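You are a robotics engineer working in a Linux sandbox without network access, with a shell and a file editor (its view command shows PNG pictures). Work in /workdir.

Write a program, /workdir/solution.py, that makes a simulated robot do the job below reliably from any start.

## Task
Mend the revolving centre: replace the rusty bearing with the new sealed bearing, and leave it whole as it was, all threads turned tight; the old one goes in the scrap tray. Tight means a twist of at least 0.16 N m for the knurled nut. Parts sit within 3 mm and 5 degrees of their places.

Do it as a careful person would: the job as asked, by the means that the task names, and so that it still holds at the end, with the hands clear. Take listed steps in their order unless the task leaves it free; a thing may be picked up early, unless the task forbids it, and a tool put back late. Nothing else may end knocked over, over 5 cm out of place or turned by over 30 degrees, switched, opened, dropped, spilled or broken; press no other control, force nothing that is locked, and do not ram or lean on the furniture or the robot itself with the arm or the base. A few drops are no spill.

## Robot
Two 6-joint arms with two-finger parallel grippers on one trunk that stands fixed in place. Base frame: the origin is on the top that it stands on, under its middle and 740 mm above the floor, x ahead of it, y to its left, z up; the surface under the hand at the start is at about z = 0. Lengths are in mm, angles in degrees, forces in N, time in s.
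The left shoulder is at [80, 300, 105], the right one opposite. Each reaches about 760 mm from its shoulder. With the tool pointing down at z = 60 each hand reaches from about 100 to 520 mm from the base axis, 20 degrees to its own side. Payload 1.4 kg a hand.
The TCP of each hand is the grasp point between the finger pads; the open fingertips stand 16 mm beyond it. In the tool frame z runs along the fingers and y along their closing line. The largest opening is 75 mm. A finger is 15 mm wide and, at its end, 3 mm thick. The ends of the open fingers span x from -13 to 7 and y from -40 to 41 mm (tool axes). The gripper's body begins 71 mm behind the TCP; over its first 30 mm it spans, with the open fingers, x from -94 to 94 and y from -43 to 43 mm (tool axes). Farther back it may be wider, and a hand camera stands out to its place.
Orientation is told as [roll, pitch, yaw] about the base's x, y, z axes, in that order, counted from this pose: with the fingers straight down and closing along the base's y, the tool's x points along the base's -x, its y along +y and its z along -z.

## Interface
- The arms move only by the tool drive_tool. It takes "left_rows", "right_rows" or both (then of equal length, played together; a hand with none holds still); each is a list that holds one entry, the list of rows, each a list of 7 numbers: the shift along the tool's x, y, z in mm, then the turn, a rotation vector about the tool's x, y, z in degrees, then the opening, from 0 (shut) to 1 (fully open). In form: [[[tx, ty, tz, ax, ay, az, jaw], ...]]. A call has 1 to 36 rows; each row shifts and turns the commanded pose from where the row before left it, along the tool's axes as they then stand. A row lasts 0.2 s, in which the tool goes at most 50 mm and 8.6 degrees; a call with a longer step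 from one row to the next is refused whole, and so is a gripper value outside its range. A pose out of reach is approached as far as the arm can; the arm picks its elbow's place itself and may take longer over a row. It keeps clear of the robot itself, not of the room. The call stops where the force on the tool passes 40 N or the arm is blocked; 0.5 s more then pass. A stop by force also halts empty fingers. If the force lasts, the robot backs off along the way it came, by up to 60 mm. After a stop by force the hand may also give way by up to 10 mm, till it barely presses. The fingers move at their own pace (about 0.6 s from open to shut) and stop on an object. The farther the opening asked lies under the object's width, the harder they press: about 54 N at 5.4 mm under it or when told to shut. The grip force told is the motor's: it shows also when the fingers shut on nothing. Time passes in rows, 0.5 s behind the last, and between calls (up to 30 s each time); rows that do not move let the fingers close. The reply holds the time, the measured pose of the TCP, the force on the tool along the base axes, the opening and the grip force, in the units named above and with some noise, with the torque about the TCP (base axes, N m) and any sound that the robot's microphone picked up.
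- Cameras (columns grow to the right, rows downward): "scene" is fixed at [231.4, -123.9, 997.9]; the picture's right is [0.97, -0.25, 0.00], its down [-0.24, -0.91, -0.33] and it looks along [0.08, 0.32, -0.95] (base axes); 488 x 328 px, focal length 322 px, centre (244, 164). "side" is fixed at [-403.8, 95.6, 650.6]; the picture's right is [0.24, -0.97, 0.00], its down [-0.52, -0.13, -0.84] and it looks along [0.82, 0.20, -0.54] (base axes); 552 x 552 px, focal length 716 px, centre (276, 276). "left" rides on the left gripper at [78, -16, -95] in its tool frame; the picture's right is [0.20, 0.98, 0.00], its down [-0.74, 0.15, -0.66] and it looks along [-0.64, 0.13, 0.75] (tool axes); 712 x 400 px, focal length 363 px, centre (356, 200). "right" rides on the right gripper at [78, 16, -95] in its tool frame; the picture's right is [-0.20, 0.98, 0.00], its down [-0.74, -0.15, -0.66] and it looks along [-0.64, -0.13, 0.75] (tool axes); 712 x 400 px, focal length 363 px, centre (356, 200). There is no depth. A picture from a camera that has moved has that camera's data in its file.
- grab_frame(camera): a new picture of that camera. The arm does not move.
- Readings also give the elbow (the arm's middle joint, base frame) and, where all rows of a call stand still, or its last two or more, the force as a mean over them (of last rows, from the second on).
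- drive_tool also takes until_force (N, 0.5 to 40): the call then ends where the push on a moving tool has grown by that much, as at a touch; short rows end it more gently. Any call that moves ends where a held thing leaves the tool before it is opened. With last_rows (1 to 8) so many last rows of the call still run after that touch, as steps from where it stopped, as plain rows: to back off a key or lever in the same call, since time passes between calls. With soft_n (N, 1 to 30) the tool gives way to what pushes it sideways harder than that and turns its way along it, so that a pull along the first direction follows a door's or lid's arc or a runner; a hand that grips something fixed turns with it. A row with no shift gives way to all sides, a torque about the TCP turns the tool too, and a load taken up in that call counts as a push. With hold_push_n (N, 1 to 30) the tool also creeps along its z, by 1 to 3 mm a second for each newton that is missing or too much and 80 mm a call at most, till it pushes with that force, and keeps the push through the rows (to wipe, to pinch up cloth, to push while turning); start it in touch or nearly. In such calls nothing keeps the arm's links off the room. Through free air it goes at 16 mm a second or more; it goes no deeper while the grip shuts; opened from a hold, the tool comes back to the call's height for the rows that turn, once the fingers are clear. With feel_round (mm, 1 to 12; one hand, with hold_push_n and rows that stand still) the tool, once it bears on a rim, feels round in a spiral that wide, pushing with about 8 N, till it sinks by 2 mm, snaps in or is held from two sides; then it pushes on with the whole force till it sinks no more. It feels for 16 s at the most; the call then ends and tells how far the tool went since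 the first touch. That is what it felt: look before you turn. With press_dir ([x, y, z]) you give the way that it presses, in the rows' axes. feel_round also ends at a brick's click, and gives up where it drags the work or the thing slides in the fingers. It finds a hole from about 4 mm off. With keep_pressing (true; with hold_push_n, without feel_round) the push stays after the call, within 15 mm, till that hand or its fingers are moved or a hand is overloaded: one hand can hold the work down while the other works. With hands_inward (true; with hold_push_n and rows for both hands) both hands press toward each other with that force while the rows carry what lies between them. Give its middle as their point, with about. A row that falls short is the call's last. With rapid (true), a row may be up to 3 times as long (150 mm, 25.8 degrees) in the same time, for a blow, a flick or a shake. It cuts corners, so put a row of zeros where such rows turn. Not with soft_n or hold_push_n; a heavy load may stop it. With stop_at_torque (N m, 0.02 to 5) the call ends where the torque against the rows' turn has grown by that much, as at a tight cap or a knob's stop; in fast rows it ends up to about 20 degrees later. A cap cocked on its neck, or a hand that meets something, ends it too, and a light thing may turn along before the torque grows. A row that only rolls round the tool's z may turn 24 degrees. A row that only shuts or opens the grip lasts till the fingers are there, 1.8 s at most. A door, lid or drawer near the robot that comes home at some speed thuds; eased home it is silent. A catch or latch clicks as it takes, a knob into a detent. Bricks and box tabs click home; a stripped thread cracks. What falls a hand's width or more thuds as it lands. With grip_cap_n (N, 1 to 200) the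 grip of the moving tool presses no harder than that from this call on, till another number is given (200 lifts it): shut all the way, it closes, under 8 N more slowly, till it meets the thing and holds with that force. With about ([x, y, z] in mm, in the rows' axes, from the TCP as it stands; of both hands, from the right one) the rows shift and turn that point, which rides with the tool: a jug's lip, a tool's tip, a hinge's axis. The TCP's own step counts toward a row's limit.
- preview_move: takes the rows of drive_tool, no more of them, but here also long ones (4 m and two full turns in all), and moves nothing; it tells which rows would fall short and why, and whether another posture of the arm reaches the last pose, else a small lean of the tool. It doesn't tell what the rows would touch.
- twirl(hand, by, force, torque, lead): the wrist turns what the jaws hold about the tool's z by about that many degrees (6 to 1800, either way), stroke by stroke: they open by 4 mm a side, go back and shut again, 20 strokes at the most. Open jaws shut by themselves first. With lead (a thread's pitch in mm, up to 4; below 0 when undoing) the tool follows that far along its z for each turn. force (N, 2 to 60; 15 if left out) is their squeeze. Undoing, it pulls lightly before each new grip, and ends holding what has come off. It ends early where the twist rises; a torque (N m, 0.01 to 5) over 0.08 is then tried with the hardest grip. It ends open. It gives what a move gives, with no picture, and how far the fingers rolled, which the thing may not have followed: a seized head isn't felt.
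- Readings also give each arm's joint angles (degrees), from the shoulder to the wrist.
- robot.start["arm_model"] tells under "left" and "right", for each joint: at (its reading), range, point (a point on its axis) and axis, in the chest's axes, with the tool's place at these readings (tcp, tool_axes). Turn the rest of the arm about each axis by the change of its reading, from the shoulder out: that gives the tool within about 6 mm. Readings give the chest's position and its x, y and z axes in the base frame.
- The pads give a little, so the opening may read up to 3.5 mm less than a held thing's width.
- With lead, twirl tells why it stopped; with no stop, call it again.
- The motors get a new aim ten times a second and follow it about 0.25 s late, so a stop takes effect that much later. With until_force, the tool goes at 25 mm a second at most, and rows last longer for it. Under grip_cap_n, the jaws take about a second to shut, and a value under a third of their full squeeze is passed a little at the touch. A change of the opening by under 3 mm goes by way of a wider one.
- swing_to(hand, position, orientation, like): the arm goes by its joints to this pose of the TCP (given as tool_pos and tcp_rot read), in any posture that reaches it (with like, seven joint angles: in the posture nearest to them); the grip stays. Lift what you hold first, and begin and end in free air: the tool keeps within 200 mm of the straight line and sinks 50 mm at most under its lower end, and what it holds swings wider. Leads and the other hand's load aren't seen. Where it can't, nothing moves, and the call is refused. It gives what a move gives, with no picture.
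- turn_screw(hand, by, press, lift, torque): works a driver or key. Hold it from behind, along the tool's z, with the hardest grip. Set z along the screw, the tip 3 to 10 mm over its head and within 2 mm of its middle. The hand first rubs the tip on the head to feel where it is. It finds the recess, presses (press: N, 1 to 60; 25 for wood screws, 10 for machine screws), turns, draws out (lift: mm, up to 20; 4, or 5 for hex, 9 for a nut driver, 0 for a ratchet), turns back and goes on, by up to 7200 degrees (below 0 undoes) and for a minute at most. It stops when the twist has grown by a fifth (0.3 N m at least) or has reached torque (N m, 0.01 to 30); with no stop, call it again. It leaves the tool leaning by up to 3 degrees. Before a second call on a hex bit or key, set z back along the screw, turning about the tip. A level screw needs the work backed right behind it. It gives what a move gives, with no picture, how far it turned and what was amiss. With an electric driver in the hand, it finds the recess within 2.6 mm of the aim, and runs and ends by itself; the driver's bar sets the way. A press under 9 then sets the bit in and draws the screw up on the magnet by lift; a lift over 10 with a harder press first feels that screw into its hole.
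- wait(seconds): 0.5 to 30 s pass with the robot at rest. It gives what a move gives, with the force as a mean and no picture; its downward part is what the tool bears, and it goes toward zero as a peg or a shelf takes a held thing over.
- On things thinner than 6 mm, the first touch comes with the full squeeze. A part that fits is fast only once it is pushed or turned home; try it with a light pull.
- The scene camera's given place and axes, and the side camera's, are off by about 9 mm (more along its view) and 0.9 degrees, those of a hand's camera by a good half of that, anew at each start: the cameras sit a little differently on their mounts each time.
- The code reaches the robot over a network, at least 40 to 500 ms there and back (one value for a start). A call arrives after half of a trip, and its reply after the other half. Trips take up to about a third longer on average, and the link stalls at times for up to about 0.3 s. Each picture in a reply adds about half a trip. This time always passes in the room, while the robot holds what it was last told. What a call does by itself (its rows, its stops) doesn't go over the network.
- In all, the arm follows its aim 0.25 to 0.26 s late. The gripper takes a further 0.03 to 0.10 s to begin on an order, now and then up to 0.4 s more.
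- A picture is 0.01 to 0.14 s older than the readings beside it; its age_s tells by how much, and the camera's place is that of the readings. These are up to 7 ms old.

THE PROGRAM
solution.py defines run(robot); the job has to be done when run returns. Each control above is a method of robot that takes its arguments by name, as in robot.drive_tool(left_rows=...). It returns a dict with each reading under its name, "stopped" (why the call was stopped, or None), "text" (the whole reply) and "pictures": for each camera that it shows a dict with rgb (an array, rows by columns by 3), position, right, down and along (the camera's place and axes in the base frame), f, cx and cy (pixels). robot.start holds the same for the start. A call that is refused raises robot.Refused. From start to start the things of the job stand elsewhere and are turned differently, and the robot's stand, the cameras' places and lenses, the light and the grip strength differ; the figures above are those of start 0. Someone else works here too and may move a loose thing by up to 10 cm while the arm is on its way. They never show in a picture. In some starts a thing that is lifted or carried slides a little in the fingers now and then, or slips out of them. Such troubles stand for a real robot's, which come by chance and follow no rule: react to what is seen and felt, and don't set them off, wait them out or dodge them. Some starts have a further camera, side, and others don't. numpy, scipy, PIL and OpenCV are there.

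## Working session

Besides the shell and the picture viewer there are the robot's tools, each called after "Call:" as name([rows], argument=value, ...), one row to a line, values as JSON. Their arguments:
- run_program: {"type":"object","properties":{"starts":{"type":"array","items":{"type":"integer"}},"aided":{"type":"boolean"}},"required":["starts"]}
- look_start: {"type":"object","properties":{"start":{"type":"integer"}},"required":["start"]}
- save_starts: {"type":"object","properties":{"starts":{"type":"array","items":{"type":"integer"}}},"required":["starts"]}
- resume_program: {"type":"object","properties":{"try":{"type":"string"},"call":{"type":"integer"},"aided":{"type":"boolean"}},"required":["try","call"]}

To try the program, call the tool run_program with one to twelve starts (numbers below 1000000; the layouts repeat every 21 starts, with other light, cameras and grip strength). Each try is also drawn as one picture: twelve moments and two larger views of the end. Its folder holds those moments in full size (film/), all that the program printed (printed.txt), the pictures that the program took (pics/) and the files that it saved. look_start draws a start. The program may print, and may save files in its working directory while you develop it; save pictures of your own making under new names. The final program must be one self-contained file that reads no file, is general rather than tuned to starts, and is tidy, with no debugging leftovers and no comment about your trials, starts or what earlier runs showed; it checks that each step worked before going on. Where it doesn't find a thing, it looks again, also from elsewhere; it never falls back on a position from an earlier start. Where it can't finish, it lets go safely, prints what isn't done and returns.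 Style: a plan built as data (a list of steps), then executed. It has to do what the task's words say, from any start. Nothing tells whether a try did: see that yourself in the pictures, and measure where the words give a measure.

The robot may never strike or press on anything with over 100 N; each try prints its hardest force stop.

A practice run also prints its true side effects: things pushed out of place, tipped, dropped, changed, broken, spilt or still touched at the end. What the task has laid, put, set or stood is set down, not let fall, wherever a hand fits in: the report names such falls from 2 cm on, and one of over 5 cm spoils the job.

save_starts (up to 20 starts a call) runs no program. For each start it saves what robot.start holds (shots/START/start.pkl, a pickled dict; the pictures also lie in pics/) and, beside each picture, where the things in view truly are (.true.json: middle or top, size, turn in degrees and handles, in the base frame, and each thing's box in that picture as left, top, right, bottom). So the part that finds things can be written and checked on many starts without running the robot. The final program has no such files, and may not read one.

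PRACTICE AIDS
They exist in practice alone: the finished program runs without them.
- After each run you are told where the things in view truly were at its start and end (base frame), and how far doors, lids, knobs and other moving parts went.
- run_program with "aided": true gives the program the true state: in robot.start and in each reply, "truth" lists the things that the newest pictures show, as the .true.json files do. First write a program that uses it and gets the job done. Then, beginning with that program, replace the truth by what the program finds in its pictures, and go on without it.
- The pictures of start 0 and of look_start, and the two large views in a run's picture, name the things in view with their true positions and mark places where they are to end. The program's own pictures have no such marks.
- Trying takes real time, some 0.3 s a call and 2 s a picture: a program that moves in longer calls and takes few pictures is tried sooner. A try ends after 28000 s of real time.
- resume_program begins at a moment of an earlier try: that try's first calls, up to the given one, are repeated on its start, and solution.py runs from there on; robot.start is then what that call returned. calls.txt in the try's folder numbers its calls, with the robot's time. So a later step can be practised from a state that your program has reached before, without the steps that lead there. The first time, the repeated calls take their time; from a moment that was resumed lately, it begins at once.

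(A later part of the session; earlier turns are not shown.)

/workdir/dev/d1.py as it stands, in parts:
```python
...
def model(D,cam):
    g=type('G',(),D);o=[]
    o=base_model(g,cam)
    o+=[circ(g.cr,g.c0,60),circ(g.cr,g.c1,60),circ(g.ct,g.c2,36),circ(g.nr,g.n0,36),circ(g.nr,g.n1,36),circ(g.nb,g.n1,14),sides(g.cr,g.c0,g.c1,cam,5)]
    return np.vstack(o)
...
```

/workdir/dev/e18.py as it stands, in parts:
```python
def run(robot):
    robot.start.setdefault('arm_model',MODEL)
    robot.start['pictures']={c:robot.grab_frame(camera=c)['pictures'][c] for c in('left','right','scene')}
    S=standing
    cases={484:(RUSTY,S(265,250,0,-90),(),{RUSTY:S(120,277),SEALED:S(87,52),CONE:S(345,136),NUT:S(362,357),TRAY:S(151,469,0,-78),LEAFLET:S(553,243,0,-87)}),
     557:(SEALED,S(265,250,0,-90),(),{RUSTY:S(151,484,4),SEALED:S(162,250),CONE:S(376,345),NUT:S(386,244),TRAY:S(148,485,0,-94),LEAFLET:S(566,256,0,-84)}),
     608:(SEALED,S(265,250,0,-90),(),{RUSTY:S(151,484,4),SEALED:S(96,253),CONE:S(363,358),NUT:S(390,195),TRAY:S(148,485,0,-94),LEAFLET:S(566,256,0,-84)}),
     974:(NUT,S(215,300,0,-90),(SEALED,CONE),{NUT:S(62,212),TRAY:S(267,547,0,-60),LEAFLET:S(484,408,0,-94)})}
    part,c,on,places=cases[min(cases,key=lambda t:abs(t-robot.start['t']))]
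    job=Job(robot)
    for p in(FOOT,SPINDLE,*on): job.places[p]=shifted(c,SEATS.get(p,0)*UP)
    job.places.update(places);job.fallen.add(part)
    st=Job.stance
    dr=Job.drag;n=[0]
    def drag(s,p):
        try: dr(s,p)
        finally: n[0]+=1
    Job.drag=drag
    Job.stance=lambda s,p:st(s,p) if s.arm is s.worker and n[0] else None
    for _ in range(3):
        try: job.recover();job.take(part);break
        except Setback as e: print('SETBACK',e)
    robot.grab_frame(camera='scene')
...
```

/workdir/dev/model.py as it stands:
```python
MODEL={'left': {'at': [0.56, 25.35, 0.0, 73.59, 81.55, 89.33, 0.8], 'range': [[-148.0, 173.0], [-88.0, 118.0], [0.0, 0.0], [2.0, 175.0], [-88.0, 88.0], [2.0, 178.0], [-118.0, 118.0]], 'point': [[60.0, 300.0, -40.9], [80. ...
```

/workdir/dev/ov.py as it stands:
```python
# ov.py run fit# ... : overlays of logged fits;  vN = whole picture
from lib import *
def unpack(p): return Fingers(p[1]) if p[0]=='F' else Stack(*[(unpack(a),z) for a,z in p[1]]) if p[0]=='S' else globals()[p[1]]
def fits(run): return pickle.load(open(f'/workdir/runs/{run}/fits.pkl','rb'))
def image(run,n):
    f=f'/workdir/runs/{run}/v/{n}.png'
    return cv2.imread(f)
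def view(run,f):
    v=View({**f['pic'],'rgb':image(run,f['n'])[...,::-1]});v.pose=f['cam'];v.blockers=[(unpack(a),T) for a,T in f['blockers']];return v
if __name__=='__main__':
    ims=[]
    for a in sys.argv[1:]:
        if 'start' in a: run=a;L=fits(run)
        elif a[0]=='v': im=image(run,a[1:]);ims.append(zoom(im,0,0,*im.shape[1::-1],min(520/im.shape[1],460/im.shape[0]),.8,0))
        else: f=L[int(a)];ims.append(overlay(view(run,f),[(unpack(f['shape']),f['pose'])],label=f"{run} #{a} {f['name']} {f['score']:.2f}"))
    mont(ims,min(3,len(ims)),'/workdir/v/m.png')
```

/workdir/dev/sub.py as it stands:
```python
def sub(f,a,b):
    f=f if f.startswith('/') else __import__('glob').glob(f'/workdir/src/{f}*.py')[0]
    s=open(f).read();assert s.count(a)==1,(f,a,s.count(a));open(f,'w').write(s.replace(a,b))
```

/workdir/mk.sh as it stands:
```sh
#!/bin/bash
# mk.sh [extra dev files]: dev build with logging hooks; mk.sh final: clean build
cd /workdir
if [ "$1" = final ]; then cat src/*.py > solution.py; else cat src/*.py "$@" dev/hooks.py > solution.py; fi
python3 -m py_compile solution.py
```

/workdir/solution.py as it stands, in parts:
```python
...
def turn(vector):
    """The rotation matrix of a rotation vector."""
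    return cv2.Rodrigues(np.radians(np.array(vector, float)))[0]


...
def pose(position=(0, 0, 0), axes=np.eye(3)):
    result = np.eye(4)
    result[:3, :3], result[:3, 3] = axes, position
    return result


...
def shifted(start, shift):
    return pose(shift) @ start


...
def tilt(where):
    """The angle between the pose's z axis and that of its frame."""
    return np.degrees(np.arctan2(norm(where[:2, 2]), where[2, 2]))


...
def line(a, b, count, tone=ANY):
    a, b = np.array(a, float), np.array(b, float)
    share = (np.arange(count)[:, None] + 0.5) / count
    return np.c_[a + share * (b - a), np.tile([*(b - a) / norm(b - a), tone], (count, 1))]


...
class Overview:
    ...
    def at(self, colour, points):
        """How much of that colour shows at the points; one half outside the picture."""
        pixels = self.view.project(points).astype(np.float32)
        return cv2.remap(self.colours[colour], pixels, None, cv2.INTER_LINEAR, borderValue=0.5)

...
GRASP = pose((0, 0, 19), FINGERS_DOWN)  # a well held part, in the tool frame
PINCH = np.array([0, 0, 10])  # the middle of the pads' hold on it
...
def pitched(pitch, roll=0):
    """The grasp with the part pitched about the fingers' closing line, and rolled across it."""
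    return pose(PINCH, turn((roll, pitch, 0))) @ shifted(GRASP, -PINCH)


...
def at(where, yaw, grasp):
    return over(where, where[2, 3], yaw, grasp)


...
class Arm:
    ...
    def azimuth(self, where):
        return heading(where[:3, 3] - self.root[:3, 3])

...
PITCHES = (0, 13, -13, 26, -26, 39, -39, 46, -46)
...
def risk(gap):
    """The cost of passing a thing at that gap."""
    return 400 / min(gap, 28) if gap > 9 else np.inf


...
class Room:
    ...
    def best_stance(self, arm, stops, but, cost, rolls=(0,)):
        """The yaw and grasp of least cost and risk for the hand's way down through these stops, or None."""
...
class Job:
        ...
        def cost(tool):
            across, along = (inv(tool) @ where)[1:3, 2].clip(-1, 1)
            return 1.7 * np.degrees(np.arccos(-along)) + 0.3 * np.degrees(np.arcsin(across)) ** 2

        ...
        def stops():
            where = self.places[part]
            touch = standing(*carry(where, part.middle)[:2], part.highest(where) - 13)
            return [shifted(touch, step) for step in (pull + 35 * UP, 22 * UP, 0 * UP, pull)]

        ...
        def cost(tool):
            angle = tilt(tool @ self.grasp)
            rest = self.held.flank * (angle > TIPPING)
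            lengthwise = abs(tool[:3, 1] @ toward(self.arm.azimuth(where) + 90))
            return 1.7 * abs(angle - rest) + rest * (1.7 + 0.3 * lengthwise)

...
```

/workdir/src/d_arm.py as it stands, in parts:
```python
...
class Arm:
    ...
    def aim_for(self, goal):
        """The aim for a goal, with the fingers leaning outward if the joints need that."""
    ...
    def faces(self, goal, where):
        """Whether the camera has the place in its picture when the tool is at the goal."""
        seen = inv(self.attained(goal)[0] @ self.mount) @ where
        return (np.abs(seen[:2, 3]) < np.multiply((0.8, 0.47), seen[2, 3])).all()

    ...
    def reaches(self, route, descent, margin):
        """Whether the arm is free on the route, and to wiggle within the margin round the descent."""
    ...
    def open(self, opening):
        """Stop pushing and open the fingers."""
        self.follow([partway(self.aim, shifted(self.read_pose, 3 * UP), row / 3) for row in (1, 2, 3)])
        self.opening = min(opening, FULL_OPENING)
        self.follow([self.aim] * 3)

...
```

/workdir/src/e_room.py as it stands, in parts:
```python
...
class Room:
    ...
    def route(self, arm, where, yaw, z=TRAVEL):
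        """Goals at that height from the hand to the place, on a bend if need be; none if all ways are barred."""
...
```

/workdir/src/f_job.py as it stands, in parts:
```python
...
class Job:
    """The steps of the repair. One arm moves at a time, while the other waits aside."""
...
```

```bash
cd /workdir && python3 - <<'EOF'
s=open('dev/e18.py').read()
a=s.index("    st=Job.stance");b=s.index("    for _ in range(3):")
s=s[:a]+s[b:]
open('dev/e19.py','w').write(s)
EOF
./mk.sh dev/model.py dev/e19.py; sed -n '205,220p' runs/017_start11/calls.txt | cut -c1-120
```

```text
205 579.1 s drive_tool
206 584.1 s drive_tool
207 584.5 s grab_frame
208 590.4 s drive_tool
209 590.7 s grab_frame
210 596.3 s drive_tool
211 596.7 s grab_frame
212 601.1 s drive_tool
213 605.3 s drive_tool
214 606.0 s preview_move
215 608.0 s drive_tool
216 608.3 s grab_frame
217 613.4 s drive_tool
218 613.7 s grab_frame
219 620.8 s drive_tool
220 621.1 s grab_frame
```

Call:
resume_program(try="043_start176", call=161, aided=true)

```text
start 176: the program ran to its end; ended at 1037 s after 908 calls; force stops 0; side effects: none; picture: runs/049_start176/film.png
truly, at the start (base frame, mm): sealed bearing middle [87.0, 52.0, 8.0], turned -157.0 degrees; cone head middle [265.0, 250.0, 79.0], turned -90.0 degrees; knurled nut middle [265.0, 250.0, 108.0], turned -90.0 degrees; scrap top [151.0, 469.0, 4.0], turned -78.0 degrees; leaflet middle [553.0, 243.0, 133.0], turned -87.0 degrees; scrap tray middle [151.0, 469.0, 15.0], turned -78.0 degrees
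truly, at the end (base frame, mm): sealed bearing middle [87.0, 52.0, 8.0], turned -157.0 degrees; cone head middle [345.0, 136.0, 20.0], turned -107.0 degrees; knurled nut middle [362.0, 357.0, 8.0], turned -15.0 degrees; rusty bearing middle [115.0, 281.0, 21.0], turned 137.0 degrees; scrap top [151.0, 469.0, 4.0], turned -78.0 degrees; scrap tray middle [151.0, 469.0, 15.0], turned -78.0 degrees; leaflet middle [553.0, 243.0, 133.0], turned -87.0 degrees
```

```bash
cd /workdir; grep -v '^$' runs/049_start176/printed.txt | cut -c1-190 | head -90
```

```text
      TRUE sealed bearing [87.0, 52.0, 8.0] 0 -157.0
      TRUE cone head [345.0, 136.0, 20.0] 0 -107.0
      TRUE knurled nut [362.0, 357.0, 8.0] 0 -15.0
      TRUE rusty bearing [116.0, 280.0, 21.0] 90 137.0
      TRUE scrap tray [151.0, 469.0, 15.0] 0 -78.0
      TRUE leaflet [553.0, 243.0, 133.0] 0 -87.0
  c4 t489 l travel<look_at 14 [131.6 183.6 158.6] [-5.7 -3.8  3.6] F [1.5 0.7 2.2] Tz -0.07 w 75.1 0.0 
    fit#0 v3 calibrate Fingers 0.84 g [-0.8  0.8  1.1 -0.1  0.   0.6] 
    fit#1 v3 sight RUSTY 0.68 g [ 0.   0.1  0.7  0.1  0.2  0.3 -0.4] 
    sight [128.  286.1  21.1]@-46/90 grasp at [132.9 181.8 143.6] lean [0.2 0.3 3.9]
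    best_stance   None
  c44 t518 l shut<drag 4 [129.9 183.8 157.6] [-5.6 -3.6  3.8] F [0.5 0.3 1. ] Tz 0.03 w 0.0 0.0 
    free_spot   [195. 120.   0.]@0
    best_stance   (-105.59 [-3.8  4.1 17.1]@-173/142)
  c292 t634 l travel<drag 17 [160.1 195.7 154.6] [   2.3   -1.8 -104.3] F [ 1.7 -1.   1.4] Tz 0.05 w 75.1 0.0 
  c293 t640 l shut<drag 4 [161.2 196.5 154.3] [   2.3   -1.7 -105.2] F [-0.2 -0.5  1. ] Tz 0.02 w 0.0 0.0 
  c294 t642 l drag<pick_up 7 [160.5 195.4  80.2] [ -24.1   21.8 -110.4] F [-1.7  1.7 -0.7] Tz -0.02 w 0.0 0.0 
  c295 t647 l settle<drag 21 [126.  276.8  66.8] [ -29.7   25.3 -112. ] F [ 0.3 -0.1 -0.7] Tz 0.03 w 0.0 0.1 
  c296 t651 l settle<drag 16 [125.7 275.8  63.5] [ -29.8   24.9 -112.5] F [ 0.2  1.1 -0.3] Tz 0.0 w 0.0 0.1 
    fit#2 v4 sight RUSTY 0.56 g [-0.2 -0.3 -0.2 -0.7 -0.3 -0.   0. ] 
    sight [120.8 283.2  21. ]@-44/88 grasp at [119.8 285.7  50.6] lean [-0.5 -0.6  2.2]
  c298 t658 l settle<drag 16 [120.1 270.3  65.1] [ -30.4   24.5 -113.1] F [ 0.6 -0.1 -0.4] Tz -0.03 w 0.0 0.2 
  c299 t662 l settle<drag 16 [118.8 271.   67.2] [ -31.2   25.  -112.2] F [0.4 0.5 0.4] Tz -0.03 w 0.0 0.0 
    fit#3 v5 sight RUSTY 0.47 g [-0.2  0.  -0.7  0.1 -0.2  0.   0. ] 
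    sight None grasp at [112.4 281.   54.4] lean [-0.5 -0.6  2.1]
  c301 t668 l ease<drag 10 [118.  271.8  58.8] [ -32.6   25.7 -112.2] F [ 0.  -1.3  2. ] Tz -0.01 w 0.0 0.0 {'left hand out of reach, approached as far as the arm can': "row 7 (row 7: the ar
      TRUE rusty bearing [115.0, 281.0, 21.0] 90 137.0
  c310 t672 l back_off<ease 1 [125.3 269.9  59.7] [ -31.6   25.  -110.6] F [-1.6  0.4 -2.4] Tz 0.02 w 0.0 0.1 
SETBACK the arm falls short
  c311 t675 l rise<look_at 11 [186.6 257.7 149.4] [  4.    0.7 -96.8] F [-1.4 -0.9 -2.7] Tz 0.06 w 0.0 0.1 
  c312 t680 l travel<look_at 17 [138.7 191.5 154.2] [-3.8 -2.   8.1] F [2.9 0.9 1.8] Tz -0.03 w 74.9 0.0 
    fit#4 v6 sight RUSTY 0.67 g [-0.1  0.1  0.5  0.5  0.2  0.  -0. ] 
    sight [128.8 286.6  21.1]@-47/90 grasp at [139.7 190.2 140.7] lean [-0.5 -0.5  5.5]
    best_stance   None
  c350 t709 l shut<drag 4 [136.9 190.4 153.5] [-3.8 -1.7  8.5] F [-0.2 -0.5  1.1] Tz -0.02 w 0.0 0.0 
    free_spot   [195. 120.   0.]@0
    best_stance   (-15.38 [-1.9 -4.2 17.7]@177/149)
  c569 t814 l travel<drag 6 [157.2 197.9 148.6] [  0.4   1.6 -15.6] F [-2.1  1.  -2.6] Tz 0.06 w 74.7 0.0 
  c570 t820 l shut<drag 4 [159.  199.  149.1] [  0.4   1.5 -16.1] F [-0.7  0.4 -2.7] Tz 0.04 w 0.1 0.1 
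  c571 t822 l drag<pick_up 6 [161.2 192.6  84.5] [ 27.8  13.9 -13.6] F [1.1 0.  2.1] Tz -0.01 w 0.1 0.1 
  c572 t827 l settle<drag 22 [125.5 275.8  68.1] [ 29.2  13.4 -12.5] F [-1.2  1.1 -0.4] Tz 0.01 w 0.1 0.0 
    fit#5 v7 sight RUSTY 0.50 g [-0.  -0.   0.2 -0.6  0.2 -0.   0. ] 
    sight [122.7 288.2  21. ]@-46/89 grasp at [123.9 285.5  55. ] lean [-0.6 -0.6  3.2]
  c574 t833 l settle<drag 16 [123.5 277.1  67.9] [ 29.   13.2 -12.8] F [ 2.3 -1.   0.5] Tz -0.02 w 0.1 0.1 {'left hand out of reach, approached as far as the arm can': "row 2 (row 2: the arm
  c583 t837 l back_off<settle 1 [131.5 271.4  71.5] [ 28.4  12.4 -12.5] F [-1.9  0.9 -1.3] Tz 0.08 w 0.1 0.1 
SETBACK the arm falls short
  c584 t839 l rise<look_at 8 [177.5 270.8 148.9] [  1.9  -1.8 -18.1] F [-0.2 -1.5 -1.9] Tz 0.04 w 0.1 0.0 
  c585 t842 l travel<look_at 7 [151.9 201.1 153.9] [-3.3 -2.  12.9] F [3.  0.5 2.2] Tz -0.05 w 74.9 0.1 
    fit#6 v8 sight RUSTY 0.65 g [-0.5  0.4  0.3  0.2 -0.2  0.4  0.9] 
    sight [114.6 274.8  21.4]@134/91 grasp at [152.7 199.7 141.8] lean [-1.4  0.2  6.8]
    best_stance   None
  c623 t872 l shut<drag 4 [150.8 200.6 152.8] [-3.1 -1.7 13.7] F [0.7 1.1 0.2] Tz -0.02 w 0.3 0.1 
    free_spot   [195. 120.   0.]@0
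    best_stance   (-105.82 [-3.8  4.1 17.1]@-173/142)
  c890 t1001 l travel<drag 17 [159.5 196.3 154.1] [   1.7   -0.1 -104.9] F [ 1.3 -0.2  1.2] Tz 0.01 w 74.9 0.0 
  c891 t1007 l shut<drag 4 [159.4 197.3 153.9] [   1.6    0.1 -105.8] F [ 0.9 -1.4  0.4] Tz -0.01 w 0.0 0.1 
  c892 t1009 l drag<pick_up 6 [158.5 197.7  83. ] [ -24.3   23.2 -111.3] F [-1.4  0.8 -0.5] Tz 0.0 w 0.0 0.0 
  c893 t1014 l settle<drag 21 [123.4 278.7  70. ] [ -31.1   26.8 -113.1] F [ 0.1  0.6 -0.5] Tz 0.07 w 0.0 0.1 
  c894 t1018 l settle<drag 16 [125.  274.2  65.4] [ -30.   26. -113.] F [ 0.  -0.6 -1. ] Tz 0.02 w 0.0 0.0 
    fit#7 v9 sight RUSTY 0.53 g [-0.3  0.  -0.8 -0.7 -0.3  0.   0. ] 
    sight [108.1 272.1  22.1]@135/94 grasp at [118.9 284.1  51.9] lean [-1.6  0.6  1.5]
  c896 t1026 l settle<drag 16 [118.1 271.2  65.9] [ -30.    26.2 -113.1] F [0.3 0.7 0. ] Tz -0.06 w 0.0 0.1 
    fit#8 v10 sight RUSTY 0.68 g [ 0.1 -0.  -0.1 -0.2 -0.3  0.1  0. ] 
    sight [107.8 270.9  24.8]@138/107 grasp at [112.1 281.2  52.4] lean [-1.5  0.6  1.5]
  c898 t1032 l ease<drag 9 [117.3 270.4  61.1] [ -30.9   26.6 -113. ] F [-1.4 -0.1  1.2] Tz 0.01 w 0.0 0.0 {'left hand out of reach, approached as far as the arm can': "row 5 (row 5: the arm
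  c907 t1036 l back_off<ease 1 [127.3 261.4  62.2] [ -29.3   25.8 -110.6] F [-1.7  0.3  0.7] Tz 0.11 w 0.0 0.1 
SETBACK the arm falls short
cpu 121 views 10
```

```bash
cd /workdir && grep -m2 "out of reach" runs/049_start176/printed.txt | cut -c100-600; python3 - <<'EOF'
s=open('/workdir/dev/e19.py').read()
s=s.replace("    for _ in range(3):","""    dr=Job.drag
    Job.drag=lambda s,p:s.arm is not s.worker and dr(s,p)
    for _ in range(2):""")
open('/workdir/dev/e20.py','w').write(s)
EOF
./mk.sh dev/model.py dev/e20.py
```

```text
 0.0 0.0 {'left hand out of reach, approached as far as the arm can': "row 7 (row 7: the arm would meet the robot's body; short by 5.0 mm and 2.0 degrees)"}
0.1 0.1 {'left hand out of reach, approached as far as the arm can': "row 2 (row 2: the arm would meet the robot's body; short by 9.0 mm and 3.0 degrees)"}
```

Call:
resume_program(try="043_start176", call=161, aided=true)

```text
start 176: the program ran to its end; ended at 579 s after 91 calls; force stops 0; side effects: none; picture: runs/050_start176/film.png
truly, at the start (base frame, mm): sealed bearing middle [87.0, 52.0, 8.0], turned -157.0 degrees; cone head middle [265.0, 250.0, 79.0], turned -90.0 degrees; knurled nut middle [265.0, 250.0, 108.0], turned -90.0 degrees; scrap top [151.0, 469.0, 4.0], turned -78.0 degrees; leaflet middle [553.0, 243.0, 133.0], turned -87.0 degrees; scrap tray middle [151.0, 469.0, 15.0], turned -78.0 degrees
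truly, at the end (base frame, mm): sealed bearing middle [87.0, 52.0, 8.0], turned -157.0 degrees; cone head middle [345.0, 136.0, 20.0], turned -107.0 degrees; knurled nut middle [362.0, 357.0, 8.0], turned -15.0 degrees; rusty bearing middle [116.0, 280.0, 21.0], turned 137.0 degrees; scrap top [151.0, 469.0, 4.0], turned -78.0 degrees; scrap tray middle [151.0, 469.0, 15.0], turned -78.0 degrees
```

```bash
cd /workdir; grep -v '^$' runs/050_start176/printed.txt | cut -c1-190 | head -60; cat dev/fake.py; python3 -c "
exec(open('dev/model.py').read())
import numpy as np
print({k:np.array(v['point'])[0] for k,v in MODEL.items() if k in('left','right')})"
```

```text
      TRUE sealed bearing [87.0, 52.0, 8.0] 0 -157.0
      TRUE cone head [345.0, 136.0, 20.0] 0 -107.0
      TRUE knurled nut [362.0, 357.0, 8.0] 0 -15.0
      TRUE rusty bearing [116.0, 280.0, 21.0] 90 137.0
      TRUE scrap tray [151.0, 469.0, 15.0] 0 -78.0
      TRUE leaflet [553.0, 243.0, 133.0] 0 -87.0
  c4 t489 l travel<look_at 14 [131.5 184.  158.6] [-5.6 -3.7  3.5] F [1.5 0.8 1.9] Tz -0.07 w 75.1 0.0 
    fit#0 v3 calibrate Fingers 0.83 g [-0.8  0.8  1.1 -0.1  0.1  0.5] 
    fit#1 v3 sight RUSTY 0.70 g [ 0.1  0.   0.8  0.2  0.3  0.3 -0.4] 
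    sight [128.5 286.7  21. ]@-46/90 grasp at [132.8 182.3 144.1] lean [0.3 0.2 4.3]
    best_stance   None
  c44 t520 l travel<withdraw 20 [ 88.5 451.5 151.3] [ 0.3  0.5 80.3] F [-0.4 -2.5 -2. ] Tz 0.02 w 75.1 0.1 
  c45 t528 r travel<look_at 36 [108.3 166.9 154.4] [ 11.5 -22.1  54.7] F [-0.4 -5.7 -2.7] Tz 0.02 w 75.0 0.1 {'right hand out of reach, approached as far as the arm can': 'row 34 (row 34: th
  c54 t532 r back_off<travel 1 [114.8 168.2 158.9] [ 12.3 -22.6  53.9] F [-1.4 -4.3 -1.9] Tz -0.05 w 75.0 0.1 
SETBACK the arm falls short
  c55 t540 r travel<withdraw 33 [  96.4 -452.3  157.7] [ -0.6   0.5 -79.4] F [ 0.5  2.3 -2.3] Tz -0.04 w 75.0 0.1 
  c56 t544 l travel<look_at 17 [157.5 208.  155.8] [-4.6 -2.8 13.6] F [1.9 0.8 3.6] Tz -0.02 w 75.1 0.0 
    fit#2 v4 sight RUSTY 0.69 g [-0.  -0.1  0.6 -0.8 -0.5 -0.4  0.7] 
    sight [106.1 270.   16.3]@8/51 grasp at [158.8 206.8 142.5] lean [ 0.1 -0.2  5.6]
    best_stance   None
  c80 t567 l travel<withdraw 20 [ 87.8 452.6 149.4] [ 0.1  0.9 80.2] F [ 0.2 -2.2 -1.3] Tz 0.02 w 75.1 0.1 
  c81 t575 r travel<look_at 36 [ 93.8 145.4 156.5] [ 10.4 -19.2  57.8] F [-0.1 -5.8 -2.4] Tz 0.0 w 75.0 0.0 {'right hand out of reach, approached as far as the arm can': 'row 33 (row 33: the
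  c90 t579 r back_off<travel 1 [ 95.6 143.7 154.6] [ 10.4 -18.8  57.6] F [1.9 5.  2.7] Tz -0.04 w 75.0 0.1 
SETBACK the arm falls short
cpu 23 views 4
from ov import *
def job_of(s):
    class R:
        start=start(s%21);Refused=KeyError
        def preview_move(**k): return {'text':''}
    return Job(R)
def job_at(run,i):
    f=fits(run)[i];j=job_of(int(run.split('start')[1]));a=j.arm=j.arms[f['side']=='right'];a.mount=f['mount'];S=f['side']
    a.reply={S+'_tool_pos':f['read'][:3,3],S+'_tcp_rot':Rotation.from_matrix(f['read'][:3,:3]@FINGERS_DOWN).as_euler('xyz',degrees=True),S+'_joint angles':f['joints']}
    return j,view(run,f),f
def show(T,p=None): return None if T is None else (carry(T,(p.height/2 if p else 0)*UP).round(1),round(tilt(T)))
{'left': array([ 60. , 300. , -40.9]), 'right': array([  60. , -300. ,  -40.9])}
```

```bash
cd /workdir && ./mk.sh dev/model.py dev/e19.py
```

```text
(no output)
```

Call:
resume_program(try="017_start11", call=215, aided=true)

```text
start 11: the program ran to its end; ended at 1023 s after 809 calls; force stops 0; side effects: none; picture: runs/051_start11/film.png
truly, at the start (base frame, mm): sealed bearing middle [170.0, 200.0, 8.0], turned 52.0 degrees; cone head middle [265.0, 250.0, 79.0], turned -90.0 degrees; knurled nut middle [265.0, 250.0, 108.0], turned -90.0 degrees; scrap top [152.0, 483.0, 4.0], turned -94.0 degrees; leaflet middle [566.0, 256.0, 133.0], turned -84.0 degrees; scrap tray middle [152.0, 483.0, 15.0], turned -94.0 degrees
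truly, at the end (base frame, mm): sealed bearing middle [93.0, 256.0, 8.0], turned 38.0 degrees; cone head middle [363.0, 358.0, 20.0], turned -65.0 degrees; knurled nut middle [391.0, 197.0, 8.0], turned -17.0 degrees; rusty bearing middle [154.0, 482.0, 12.0], turned 80.0 degrees; scrap top [152.0, 483.0, 4.0], turned -94.0 degrees; scrap tray middle [152.0, 483.0, 15.0], turned -94.0 degrees
```

```bash
cd /workdir; grep -v '^$' runs/051_start11/printed.txt | cut -c1-190 | head -70
```

```text
      TRUE sealed bearing [93.0, 256.0, 8.0] 0 38.0
      TRUE cone head [363.0, 358.0, 20.0] 0 -65.0
      TRUE knurled nut [391.0, 197.0, 8.0] 0 -17.0
      TRUE scrap tray [152.0, 483.0, 15.0] 0 -94.0
      TRUE leaflet [566.0, 256.0, 133.0] 0 -84.0
      TRUE rusty bearing [154.0, 482.0, 12.0] 0 80.0
  c4 t613 l travel<look_at 14 [ 43.8 166.5 154.4] [ -4.9  -2.5 -27.3] F [2.1 0.1 2.2] Tz -0.03 w 75.3 0.0 
    fit#0 v3 calibrate Fingers 0.80 g [ 0.3 -1.   2.8 -1.  -0.1  0.8] 
    fit#1 v3 sight SEALED 0.83 g [ 0.4 -0.1  0.4 -0.2 -0.4 -0.  -0. ] 
    sight [ 93.6 246.4   0.3]@0 grasp at [ 43.9 165.1 136.6] lean [ 1.4 -0.2  1.2]
    best_stance   None
  c60 t650 l shut<drag 4 [ 41.3 167.7 153.4] [ -4.9  -2.1 -26.7] F [ 0.3 -1.   1. ] Tz -0.01 w 0.0 0.1 
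    free_spot   [195. 120.   0.]@0
    best_stance   None
  c378 t788 l travel<withdraw 23 [ 80.5 454.7 152.4] [ 0.6 -1.1 81. ] F [ 0.7 -1.9 -1.8] Tz 0.09 w 75.0 0.0 
  c379 t796 r travel<look_at 36 [ 79.3 120.9 155.3] [  8.3 -16.   58.9] F [ 0.3 -5.5 -2.9] Tz 0.05 w 75.0 0.0 {'right hand out of reach, approached as far as the arm can': 'row 34 (row 34: t
  c388 t800 r back_off<travel 1 [ 81.5 120.4 155.9] [  8.3 -16.   58.6] F [-0.7  4.1  1.8] Tz -0.02 w 75.0 0.2 
SETBACK the arm falls short
  c389 t808 r travel<withdraw 36 [ 168.3 -400.4  132.7] [  2.    2.8 -47.3] F [-0.9  2.4 -1.8] Tz 0.0 w 75.0 0.0 
  c390 t811 r travel<withdraw 9 [  84.8 -456.9  128.7] [  0.7   3.9 -80.3] F [ 0.8  2.6 -1.9] Tz -0.03 w 75.0 0.1 
  c391 t816 l travel<look_at 23 [ 41.4 167.9 152.3] [ -4.8  -2.  -32.2] F [ 1.3 -0.7  1.2] Tz -0.02 w 75.0 0.0 
    fit#2 v4 sight SEALED 0.87 g [ 0.1 -0.   0.3 -0.   0.  -0.  -0. ] 
    sight [ 93.2 246.8   0.4]@0 grasp at [ 41.2 166.7 134.7] lean [ 1.5 -0.3  1.3]
    best_stance   None
  c449 t851 l shut<drag 4 [ 40.3 169.3 151.3] [ -4.5  -1.8 -32.3] F [ 2.3 -0.9  0.3] Tz -0.04 w 0.7 0.0 
    free_spot   [195. 120.   0.]@0
    best_stance   None
  c765 t992 l travel<withdraw 23 [ 82.3 454.7 152.5] [ 0.4 -1.5 80.9] F [ 0.8 -2.5 -1.2] Tz 0.04 w 74.4 0.0 
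  c766 t993 r rise<look_at 1 [  83.5 -461.7  130.1] [  0.6   3.2 -80.5] F [ 1.6 -1.9  0.7] Tz 0.0 w 75.0 0.0 
  c767 t994 r rise<look_at 2 [  83.  -460.3  138.6] [  0.5  -0.2 -80.6] F [ 1.4 -0.1 -1.4] Tz 0.04 w 75.0 0.0 
  c768 t995 r rise<look_at 1 [  83.  -459.8  149.4] [  0.4  -3.9 -80.6] F [ 0.9  0.2 -1.5] Tz -0.02 w 75.0 0.0 
  c769 t1003 r travel<look_at 36 [ 74.2 132.4 163.5] [ 11.6 -19.8  58.3] F [-0.1 -5.6 -2.5] Tz -0.03 w 75.0 0.0 {'right hand out of reach, approached as far as the arm can': 'row 34 (row 34:
  c778 t1007 r back_off<travel 1 [ 76.4 129.5 161.3] [ 11.4 -19.4  58.1] F [0.3 5.  3. ] Tz -0.06 w 75.0 0.1 
SETBACK the arm falls short
  c779 t1008 r travel<withdraw 36 [ 75.6 126.  171.2] [ 10.5 -18.   58.7] F [-0.9 -5.9 -2.5] Tz -0.02 w 75.0 0.0 {'right hand out of reach, approached as far as the arm can': 'row 2 (row 2: 
  c788 t1012 r back_off<travel 1 [ 79.7 122.6 170.7] [ 10.  -17.5  58.9] F [0.7 5.5 2.6] Tz -0.02 w 75.0 0.0 
Looking further: the arm falls short.
  c789 t1014 r travel<withdraw 36 [ 80.2 116.1 170.7] [  8.1 -14.5  60.2] F [ 0.3 -4.9 -3.4] Tz -0.03 w 75.0 0.0 {'right hand out of reach, approached as far as the arm can': 'row 2 (row 2: 
  c798 t1017 r back_off<travel 1 [ 84.4 111.6 170.3] [  7.7 -13.8  60.3] F [0.  5.5 1.7] Tz -0.06 w 75.0 0.1 
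Looking further: the arm falls short.
  c799 t1018 r travel<withdraw 36 [ 85.  107.1 169.9] [  6.  -11.9  60.9] F [-0.9 -5.7 -2.6] Tz -0.06 w 75.0 0.0 {'right hand out of reach, approached as far as the arm can': 'row 1 (row 1: 
  c808 t1022 r back_off<travel 1 [ 89.1 100.6 168.9] [  5.  -10.6  61.3] F [0.5 4.1 3.6] Tz -0.04 w 75.0 0.2 
SETBACK the arm falls short
cpu 74 views 4
```

```bash
cd /workdir/dev && cat > ed51.py <<'EOF'
from sub import sub
sub('d_', '''    def reaches(self, route, descent, margin):''', '''    def reaches(self, route, descent=(), margin=0):''')
sub('d_', '''            aims = [self.aim_for(goal) for goal in route[::len(route) // 10 + 1] + descent]
''', '''            aims = [self.aim_for(goal) for goal in (*route[:-1:len(route) // 10 + 1], route[-1], *descent)]
''')
sub('f_', '''            if route and self.arm.faces(route[-1], where):''', '''            if route and self.arm.faces(route[-1], where) and self.arm.reaches(route):''')
EOF
python3 ed51.py; cd ..; ./mk.sh dev/model.py dev/e19.py; sed -n '487,490p' runs/031_start117/calls.txt
```

```text
487 967.9 s grab_frame
488 970.5 s drive_tool
489 974.2 s drive_tool
490 974.2 s grab_frame
```

Call:
resume_program(try="031_start117", call=489, aided=true)

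```text
start 117: the program ran to its end; ended at 1457 s after 2533 calls; force stops 0; side effects: none; picture: runs/052_start117/film.png
truly, at the start (base frame, mm): sealed bearing middle [149.0, 217.0, 8.0], turned 159.0 degrees; cone head middle [215.0, 300.0, 79.0], turned -90.0 degrees; knurled nut middle [215.0, 300.0, 108.0], turned -90.0 degrees; scrap top [267.0, 547.0, 4.0], turned -60.0 degrees; leaflet middle [484.0, 408.0, 133.0], turned -94.0 degrees; scrap tray middle [267.0, 547.0, 15.0], turned -60.0 degrees
truly, at the end (base frame, mm): sealed bearing middle [215.0, 300.0, 66.0], turned -113.0 degrees; cone head middle [215.0, 300.0, 79.0], turned -90.0 degrees; knurled nut middle [59.0, 214.0, 8.0], turned -162.0 degrees; rusty bearing middle [269.0, 550.0, 12.0], turned -42.0 degrees; scrap top [265.0, 548.0, 4.0], turned -60.0 degrees; scrap tray middle [265.0, 548.0, 15.0], turned -60.0 degrees; leaflet middle [484.0, 408.0, 133.0], turned -94.0 degrees
```

```bash
cd /workdir; grep -v '^$' runs/052_start117/printed.txt | cut -c1-190 | head -70
```

```text
      TRUE sealed bearing [215.0, 300.0, 66.0] 0 -113.0
      TRUE cone head [215.0, 300.0, 79.0] 0 -90.0
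      TRUE knurled nut [59.0, 214.0, 8.0] 0 -162.0
      TRUE rusty bearing [269.0, 550.0, 12.0] 0 -42.0
      TRUE scrap tray [265.0, 548.0, 15.0] 0 -60.0
      TRUE leaflet [484.0, 408.0, 133.0] 0 -94.0
      TRUE red tape gun [189.0, -906.0, 29.0] 0 10.0
  c5 t978 l travel<look_at 16 [ 20.5 181.3 157.3] [ -4.1  -4.5 -62.7] F [ 1.4 -0.3 -0.3] Tz -0.05 w 74.9 0.0 
    fit#0 v3 calibrate Fingers 0.74 g [ 0.   0.7 -0.8  0.7  0.   0.7] 
    fit#1 v3 sight NUT 0.77 g [-0.6  0.5  0.1  0.9  0.9  0.   0. ] 
    sight [ 75.4 225.9   0.1]@0 grasp at [ 19.5 178.6 141.9] lean [-2.3  1.5  3.4]
    best_stance   None
  c89 t999 l shut<drag 4 [ 19.5 180.2 157.2] [ -4.2  -4.6 -62.5] F [ 1.4 -0.3  0.9] Tz -0.02 w 0.0 0.0 
    free_spot   [240. 150.   0.]@0
    best_stance   None
  c400 t1051 l travel<withdraw 23 [ 86.9 450.6 151.7] [ 0.6  2.6 81.2] F [ 0.5 -2.9 -2. ] Tz 0.06 w 74.8 0.0 
  c411 t1061 r travel<look_at 36 [  90.5 -151.   156.5] [ 0.3 -0.4 78.9] F [ 1.  -1.6  0.4] Tz 0.0 w 74.8 0.1 
  c412 t1064 r travel<look_at 12 [ 73.9 107.7 156.9] [  0.4 -10.7  87.2] F [ 0.7 -5.2 -3.1] Tz -0.02 w 74.8 0.0 {'right hand out of reach, approached as far as the arm can': 'row 11 (row 11:
  c421 t1065 r back_off<travel 1 [ 73.4  95.6 153.8] [ 0.4 -8.9 87.3] F [0.7 4.1 2.2] Tz -0.02 w 74.8 0.1 
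SETBACK the arm falls short
  c422 t1073 r travel<withdraw 36 [ 152.5 -419.6  156. ] [  0.4   0.9 -52.1] F [-0.8  1.7 -1.5] Tz 0.02 w 74.8 0.1 
  c423 t1075 r travel<withdraw 6 [  92.4 -458.   154.7] [  0.2   1.7 -78.2] F [ 1.2  2.7 -3. ] Tz 0.03 w 74.8 0.1 
  c425 t1080 l travel<look_at 23 [ 29.6 176.9 152.4] [ -2.7  -2.9 -52.3] F [ 0.5  1.5 -1.8] Tz -0.03 w 74.8 0.1 
    fit#2 v4 sight NUT 0.78 g [ 0.1  0.   0.3 -0.1  0.  -0.   0. ] 
    sight [ 74.3 226.3   0.2]@0 grasp at [ 29.  174.9 137.2] lean [-2.2  1.4  3.7]
    best_stance   None
  c509 t1101 l shut<drag 4 [ 29.2 175.9 153.3] [ -2.9  -3.1 -52.1] F [ 0.4  0.9 -0.4] Tz -0.01 w 0.0 0.0 
    free_spot   [240. 150.   0.]@0
    best_stance   None
  c825 t1152 l travel<withdraw 23 [ 84.1 449.5 151.2] [ 0.7  3.6 81.4] F [-0.2 -2.9 -2.1] Tz 0.05 w 75.0 0.1 
  c836 t1162 r travel<look_at 36 [ 85.4 -87.8 161.3] [ 0.3 -2.7 82.3] F [ 1.7 -3.1 -1.8] Tz 0.07 w 74.8 0.1 
  c837 t1165 r travel<look_at 9 [ 68.9 107.2 169.6] [  0.2 -11.9  88.3] F [ 0.7 -5.5 -3.7] Tz -0.04 w 74.8 0.2 
    fit#3 v5 calibrate Fingers 0.84 g [-1.1 -1.1  0.1  0.5 -0.2 -0.4] 
    fit#4 v5 sight NUT 0.82 g [ 0.3 -0.1  0.2 -0.2 -0.   0.  -0. ] 
    sight [ 71.6 226.    0.6]@-0 grasp at [ 69.1 111.4 154.5] lean [ 1.  -0.4  3.4]
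    best_stance   None
  c974 t1193 r shut<drag 4 [ 67.7 108.  170.4] [  0.1 -11.8  88.7] F [ 0.7 -4.7 -3.1] Tz -0.02 w 0.0 0.0 
    free_spot   [180.  45.   0.]@0
    best_stance   None
SETBACK there is no room for the hand
  c1489 t1275 r travel<withdraw 36 [ 174.9 -396.6  155.5] [  0.6   1.8 -39.4] F [-0.4  1.2 -2.6] Tz -0.02 w 74.6 0.0 
  c1490 t1278 r travel<withdraw 9 [  91.2 -455.2  153.2] [  0.5   2.7 -78.1] F [ 0.6  2.3 -2.5] Tz 0.05 w 74.6 0.1 
  c1492 t1283 l travel<look_at 23 [ 21.4 179.7 152.1] [ -2.8  -3.3 -54.8] F [ 1.1  1.6 -0.6] Tz -0.02 w 75.0 0.1 
    fit#5 v6 sight NUT 0.80 g [-0.   0.1  0.   0.3  0.  -0.   0. ] 
    sight [ 75.1 226.    0.1]@0 grasp at [ 20.7 177.5 137.3] lean [-2.2  1.8  4.1]
    best_stance   None
  c1576 t1303 l shut<drag 4 [ 20.4 178.5 152.1] [ -2.9  -3.3 -54.8] F [ 0.   1.2 -0.4] Tz 0.04 w 0.0 0.0 
    free_spot   [240. 150.   0.]@0
    best_stance   None
  c1887 t1351 l travel<withdraw 23 [ 86.  450.  151.4] [ 1.1  3.5 81.5] F [ 0.3 -2.4 -1.7] Tz 0.06 w 74.7 0.0 
  c1898 t1361 r travel<look_at 36 [ 87.5 -89.6 157.1] [ 0.7 -2.  82.6] F [ 1.2 -2.4 -2.7] Tz 0.05 w 74.6 0.1 
  c1899 t1364 r travel<look_at 9 [ 68.8 108.1 162.2] [  0.5 -12.8  88.6] F [ 0.1 -6.3 -3.5] Tz -0.03 w 74.6 0.0 
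    fit#6 v7 sight NUT 0.79 g [ 0.  -0.1  0.1 -0.2 -0.   0.  -0. ] 
    sight [ 72.2 225.9   0.8]@-0 grasp at [ 69.  112.6 147.3] lean [ 1.  -0.7  3.6]
    best_stance   None
  c2038 t1393 r shut<drag 4 [ 68.2 107.7 163.7] [  0.4 -12.6  88.8] F [ 0.1 -5.2 -1.2] Tz -0.04 w 0.0 41.7 
    free_spot   [180.  45.   0.]@0
Traceback (most recent call last):
  File "solution.py", line 1715, in run
    try: _run(_Robot(robot))
         ~~~~^^^^^^^^^^^^^^^
  File "solution.py", line 1643, in run
    try: job.recover();job.take(part);break
                       ~~~~~~~~^^^^^^
  File "solution.py", line 1377, in take
    self.pick_up(part)
    ~~~~~~~~~~~~^^^^^^
  File "solution.py", line 1366, in pick_up
    if self.lift(part) or self.drag(part):
                          ~~~~~~~~~^^^^^^
```

```bash
cd /workdir; grep -h best_stance runs/047_*/printed.txt runs/046_*/printed.txt; python3 - <<'EOF'
import glob,itertools
for d in sorted(glob.glob('/workdir/runs/04[3-7]_*')+glob.glob('/workdir/runs/039_*')):
    L=[l.split()[3] for l in open(d+'/calls.txt') if len(l.split())>3]
    g=[len(list(v)) for k,v in itertools.groupby(L) if k=='preview_move']
    print(d[-12:],len(L),[x for x in g if x>2])
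EOF
```

```text
    best_stance   (-102.17 [-2.   0.  18.8]@180/167)
    best_stance   (-44.62 [ 0.  0. 19.]@180/180)
    best_stance   (-89.46 [ 0.  0. 19.]@180/180)
    best_stance   (13.84 [ 2.   0.  18.8]@180/167)
    best_stance   (-75.87 [-5.7  0.  17. ]@180/141)
039_start147 473 [4, 8, 5, 7, 6, 3, 6, 7, 3, 3, 5]
039_start148 537 [4, 7, 7, 8, 5, 5, 10, 8, 4, 8, 4, 7]
039_start150 653 [10, 16, 3, 3, 3, 4, 5]
039_start151 445 [6, 6, 9, 3, 6, 3, 9]
039_start152 407 [3, 3, 24, 23, 19, 3, 6]
039_start155 534 [7, 5, 9, 10, 13, 6]
039_start158 898 [4, 15, 17, 128, 99, 99, 4, 4, 7]
039_start159 664 [80, 76, 4, 3]
039_start160 517 [6, 4, 4, 4, 6, 5, 6]
039_start161 640 [6, 7, 7, 3, 7, 84, 64, 75, 7, 7, 3]
043_start168 464 [5, 3, 5]
043_start169 509 [4, 8, 4, 3, 9]
043_start174 481 [5]
043_start175 519 [4, 4, 3, 3, 4, 3, 4, 4, 5]
043_start176 513 [13, 38, 27, 38, 35, 35, 72, 36, 38]
043_start177 472 [3, 3, 3, 6]
043_start178 509 [4, 4, 4, 11]
043_start179 684 [4, 14, 17, 127, 49, 124, 84, 71]
043_start180 713 [3, 97, 81, 7, 3, 3, 3]
043_start181 518 [7, 4, 4, 5]
043_start182 509 [6, 7, 7, 3]
043_start183 499 [5, 5, 3, 5, 5, 3]
s/044_start1 62 [55]
s/045_start1 279 [272]
046_start179 394 [4, 14, 17, 49, 109]
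047_start179 283 [4, 14, 17, 14, 5, 12]
```

```bash
cd /workdir/dev && cat > ed52.py <<'EOF'
from sub import sub
sub('d_', '''def pitched(pitch, roll=0):
    """The grasp with the part pitched about the fingers' closing line, and rolled across it."""
    return pose(PINCH, turn((roll, pitch, 0))) @ shifted(GRASP, -PINCH)''', '''def pitched(pitch):
    """The grasp with the part pitched about the fingers' closing line."""
    return pose(PINCH, turn((0, pitch, 0))) @ shifted(GRASP, -PINCH)''')
sub('e_', '''    def best_stance(self, arm, stops, but, cost, rolls=(0,)):''', '''    def best_stance(self, arm, stops, but, cost):''')
sub('e_', '''        for turned, *angles in product(range(-130, 131, 10), PITCHES, rolls):
            yaw, twist = arm.azimuth(stops[-1]) + turned, 0.03 * abs(turned)
            stances.append((twist + cost(at(stops[-1], yaw, pitched(*angles))), twist, yaw, angles))
        best, choice = np.inf, None
        for least, twist, yaw, angles in sorted(stances):''', '''        for turned, pitch in product(range(-130, 131, 10), PITCHES):
            yaw, twist = arm.azimuth(stops[-1]) + turned, 0.03 * abs(turned)
            stances.append((twist + cost(at(stops[-1], yaw, pitched(pitch))), twist, yaw, pitch))
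        best, choice = np.inf, None
        for least, twist, yaw, pitch in sorted(stances):''')
sub('e_', '''            descent = [at(stop, yaw, pitched(*angles)) for stop in stops]''', '''            descent = [at(stop, yaw, pitched(pitch)) for stop in stops]''')
sub('e_', '''            for margin, total in ((16, total), (6, total + risk(gap))):
                if route and total < best and arm.reaches(route, descent, margin):
                    best, choice = total, (yaw, pitched(*angles))
''', '''            if route and arm.reaches(route, descent, 6):
                total += 0 if arm.reaches(route, descent, 16) else risk(gap)
                if total < best:
                    best, choice = total, (yaw, pitched(pitch))
''')
sub('f_', '''        stance = self.room.best_stance(self.arm, stops(), part, lambda tool: 0.3 * tilt(tool @ GRASP), (0, 28, -28))
        if not stance:
            return False''', '''        if not (stance := self.room.best_stance(self.arm, stops(), part, lambda tool: 0.3 * tilt(tool @ GRASP))):
            return False''')
EOF
python3 ed52.py; cd ..; ./mk.sh final; awk 'length>120' solution.py; python3 -m pyflakes solution.py 2>&1 | head; wc solution.py; grep -n "best_stance" runs/043_start180/printed.txt | head -30
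```

```text
python3.13: No module named pyflakes
 1627  9037 77041 solution.py
179:    best_stance   (-22.72 0)
218:    best_stance   (-58.37 0)
256:    best_stance   (48.40 0)
278:    best_stance   (-22.84 -26)
282:    best_stance   (-27.46 -26)
303:    best_stance   (13.37 -26)
318:    best_stance   (-46.46 0)
323:    best_stance   (-45.80 0)
386:    best_stance   (-58.89 0)
391:    best_stance   (-58.95 0)
449:    best_stance   (-22.99 0)
454:    best_stance   (-22.87 0)
751:    best_stance   (28.75 0)
```

```bash
cd /workdir && cp solution.py dev/final_c.py && rm -rf src_053 && cp -r src src_053
```

```text
(no output)
```

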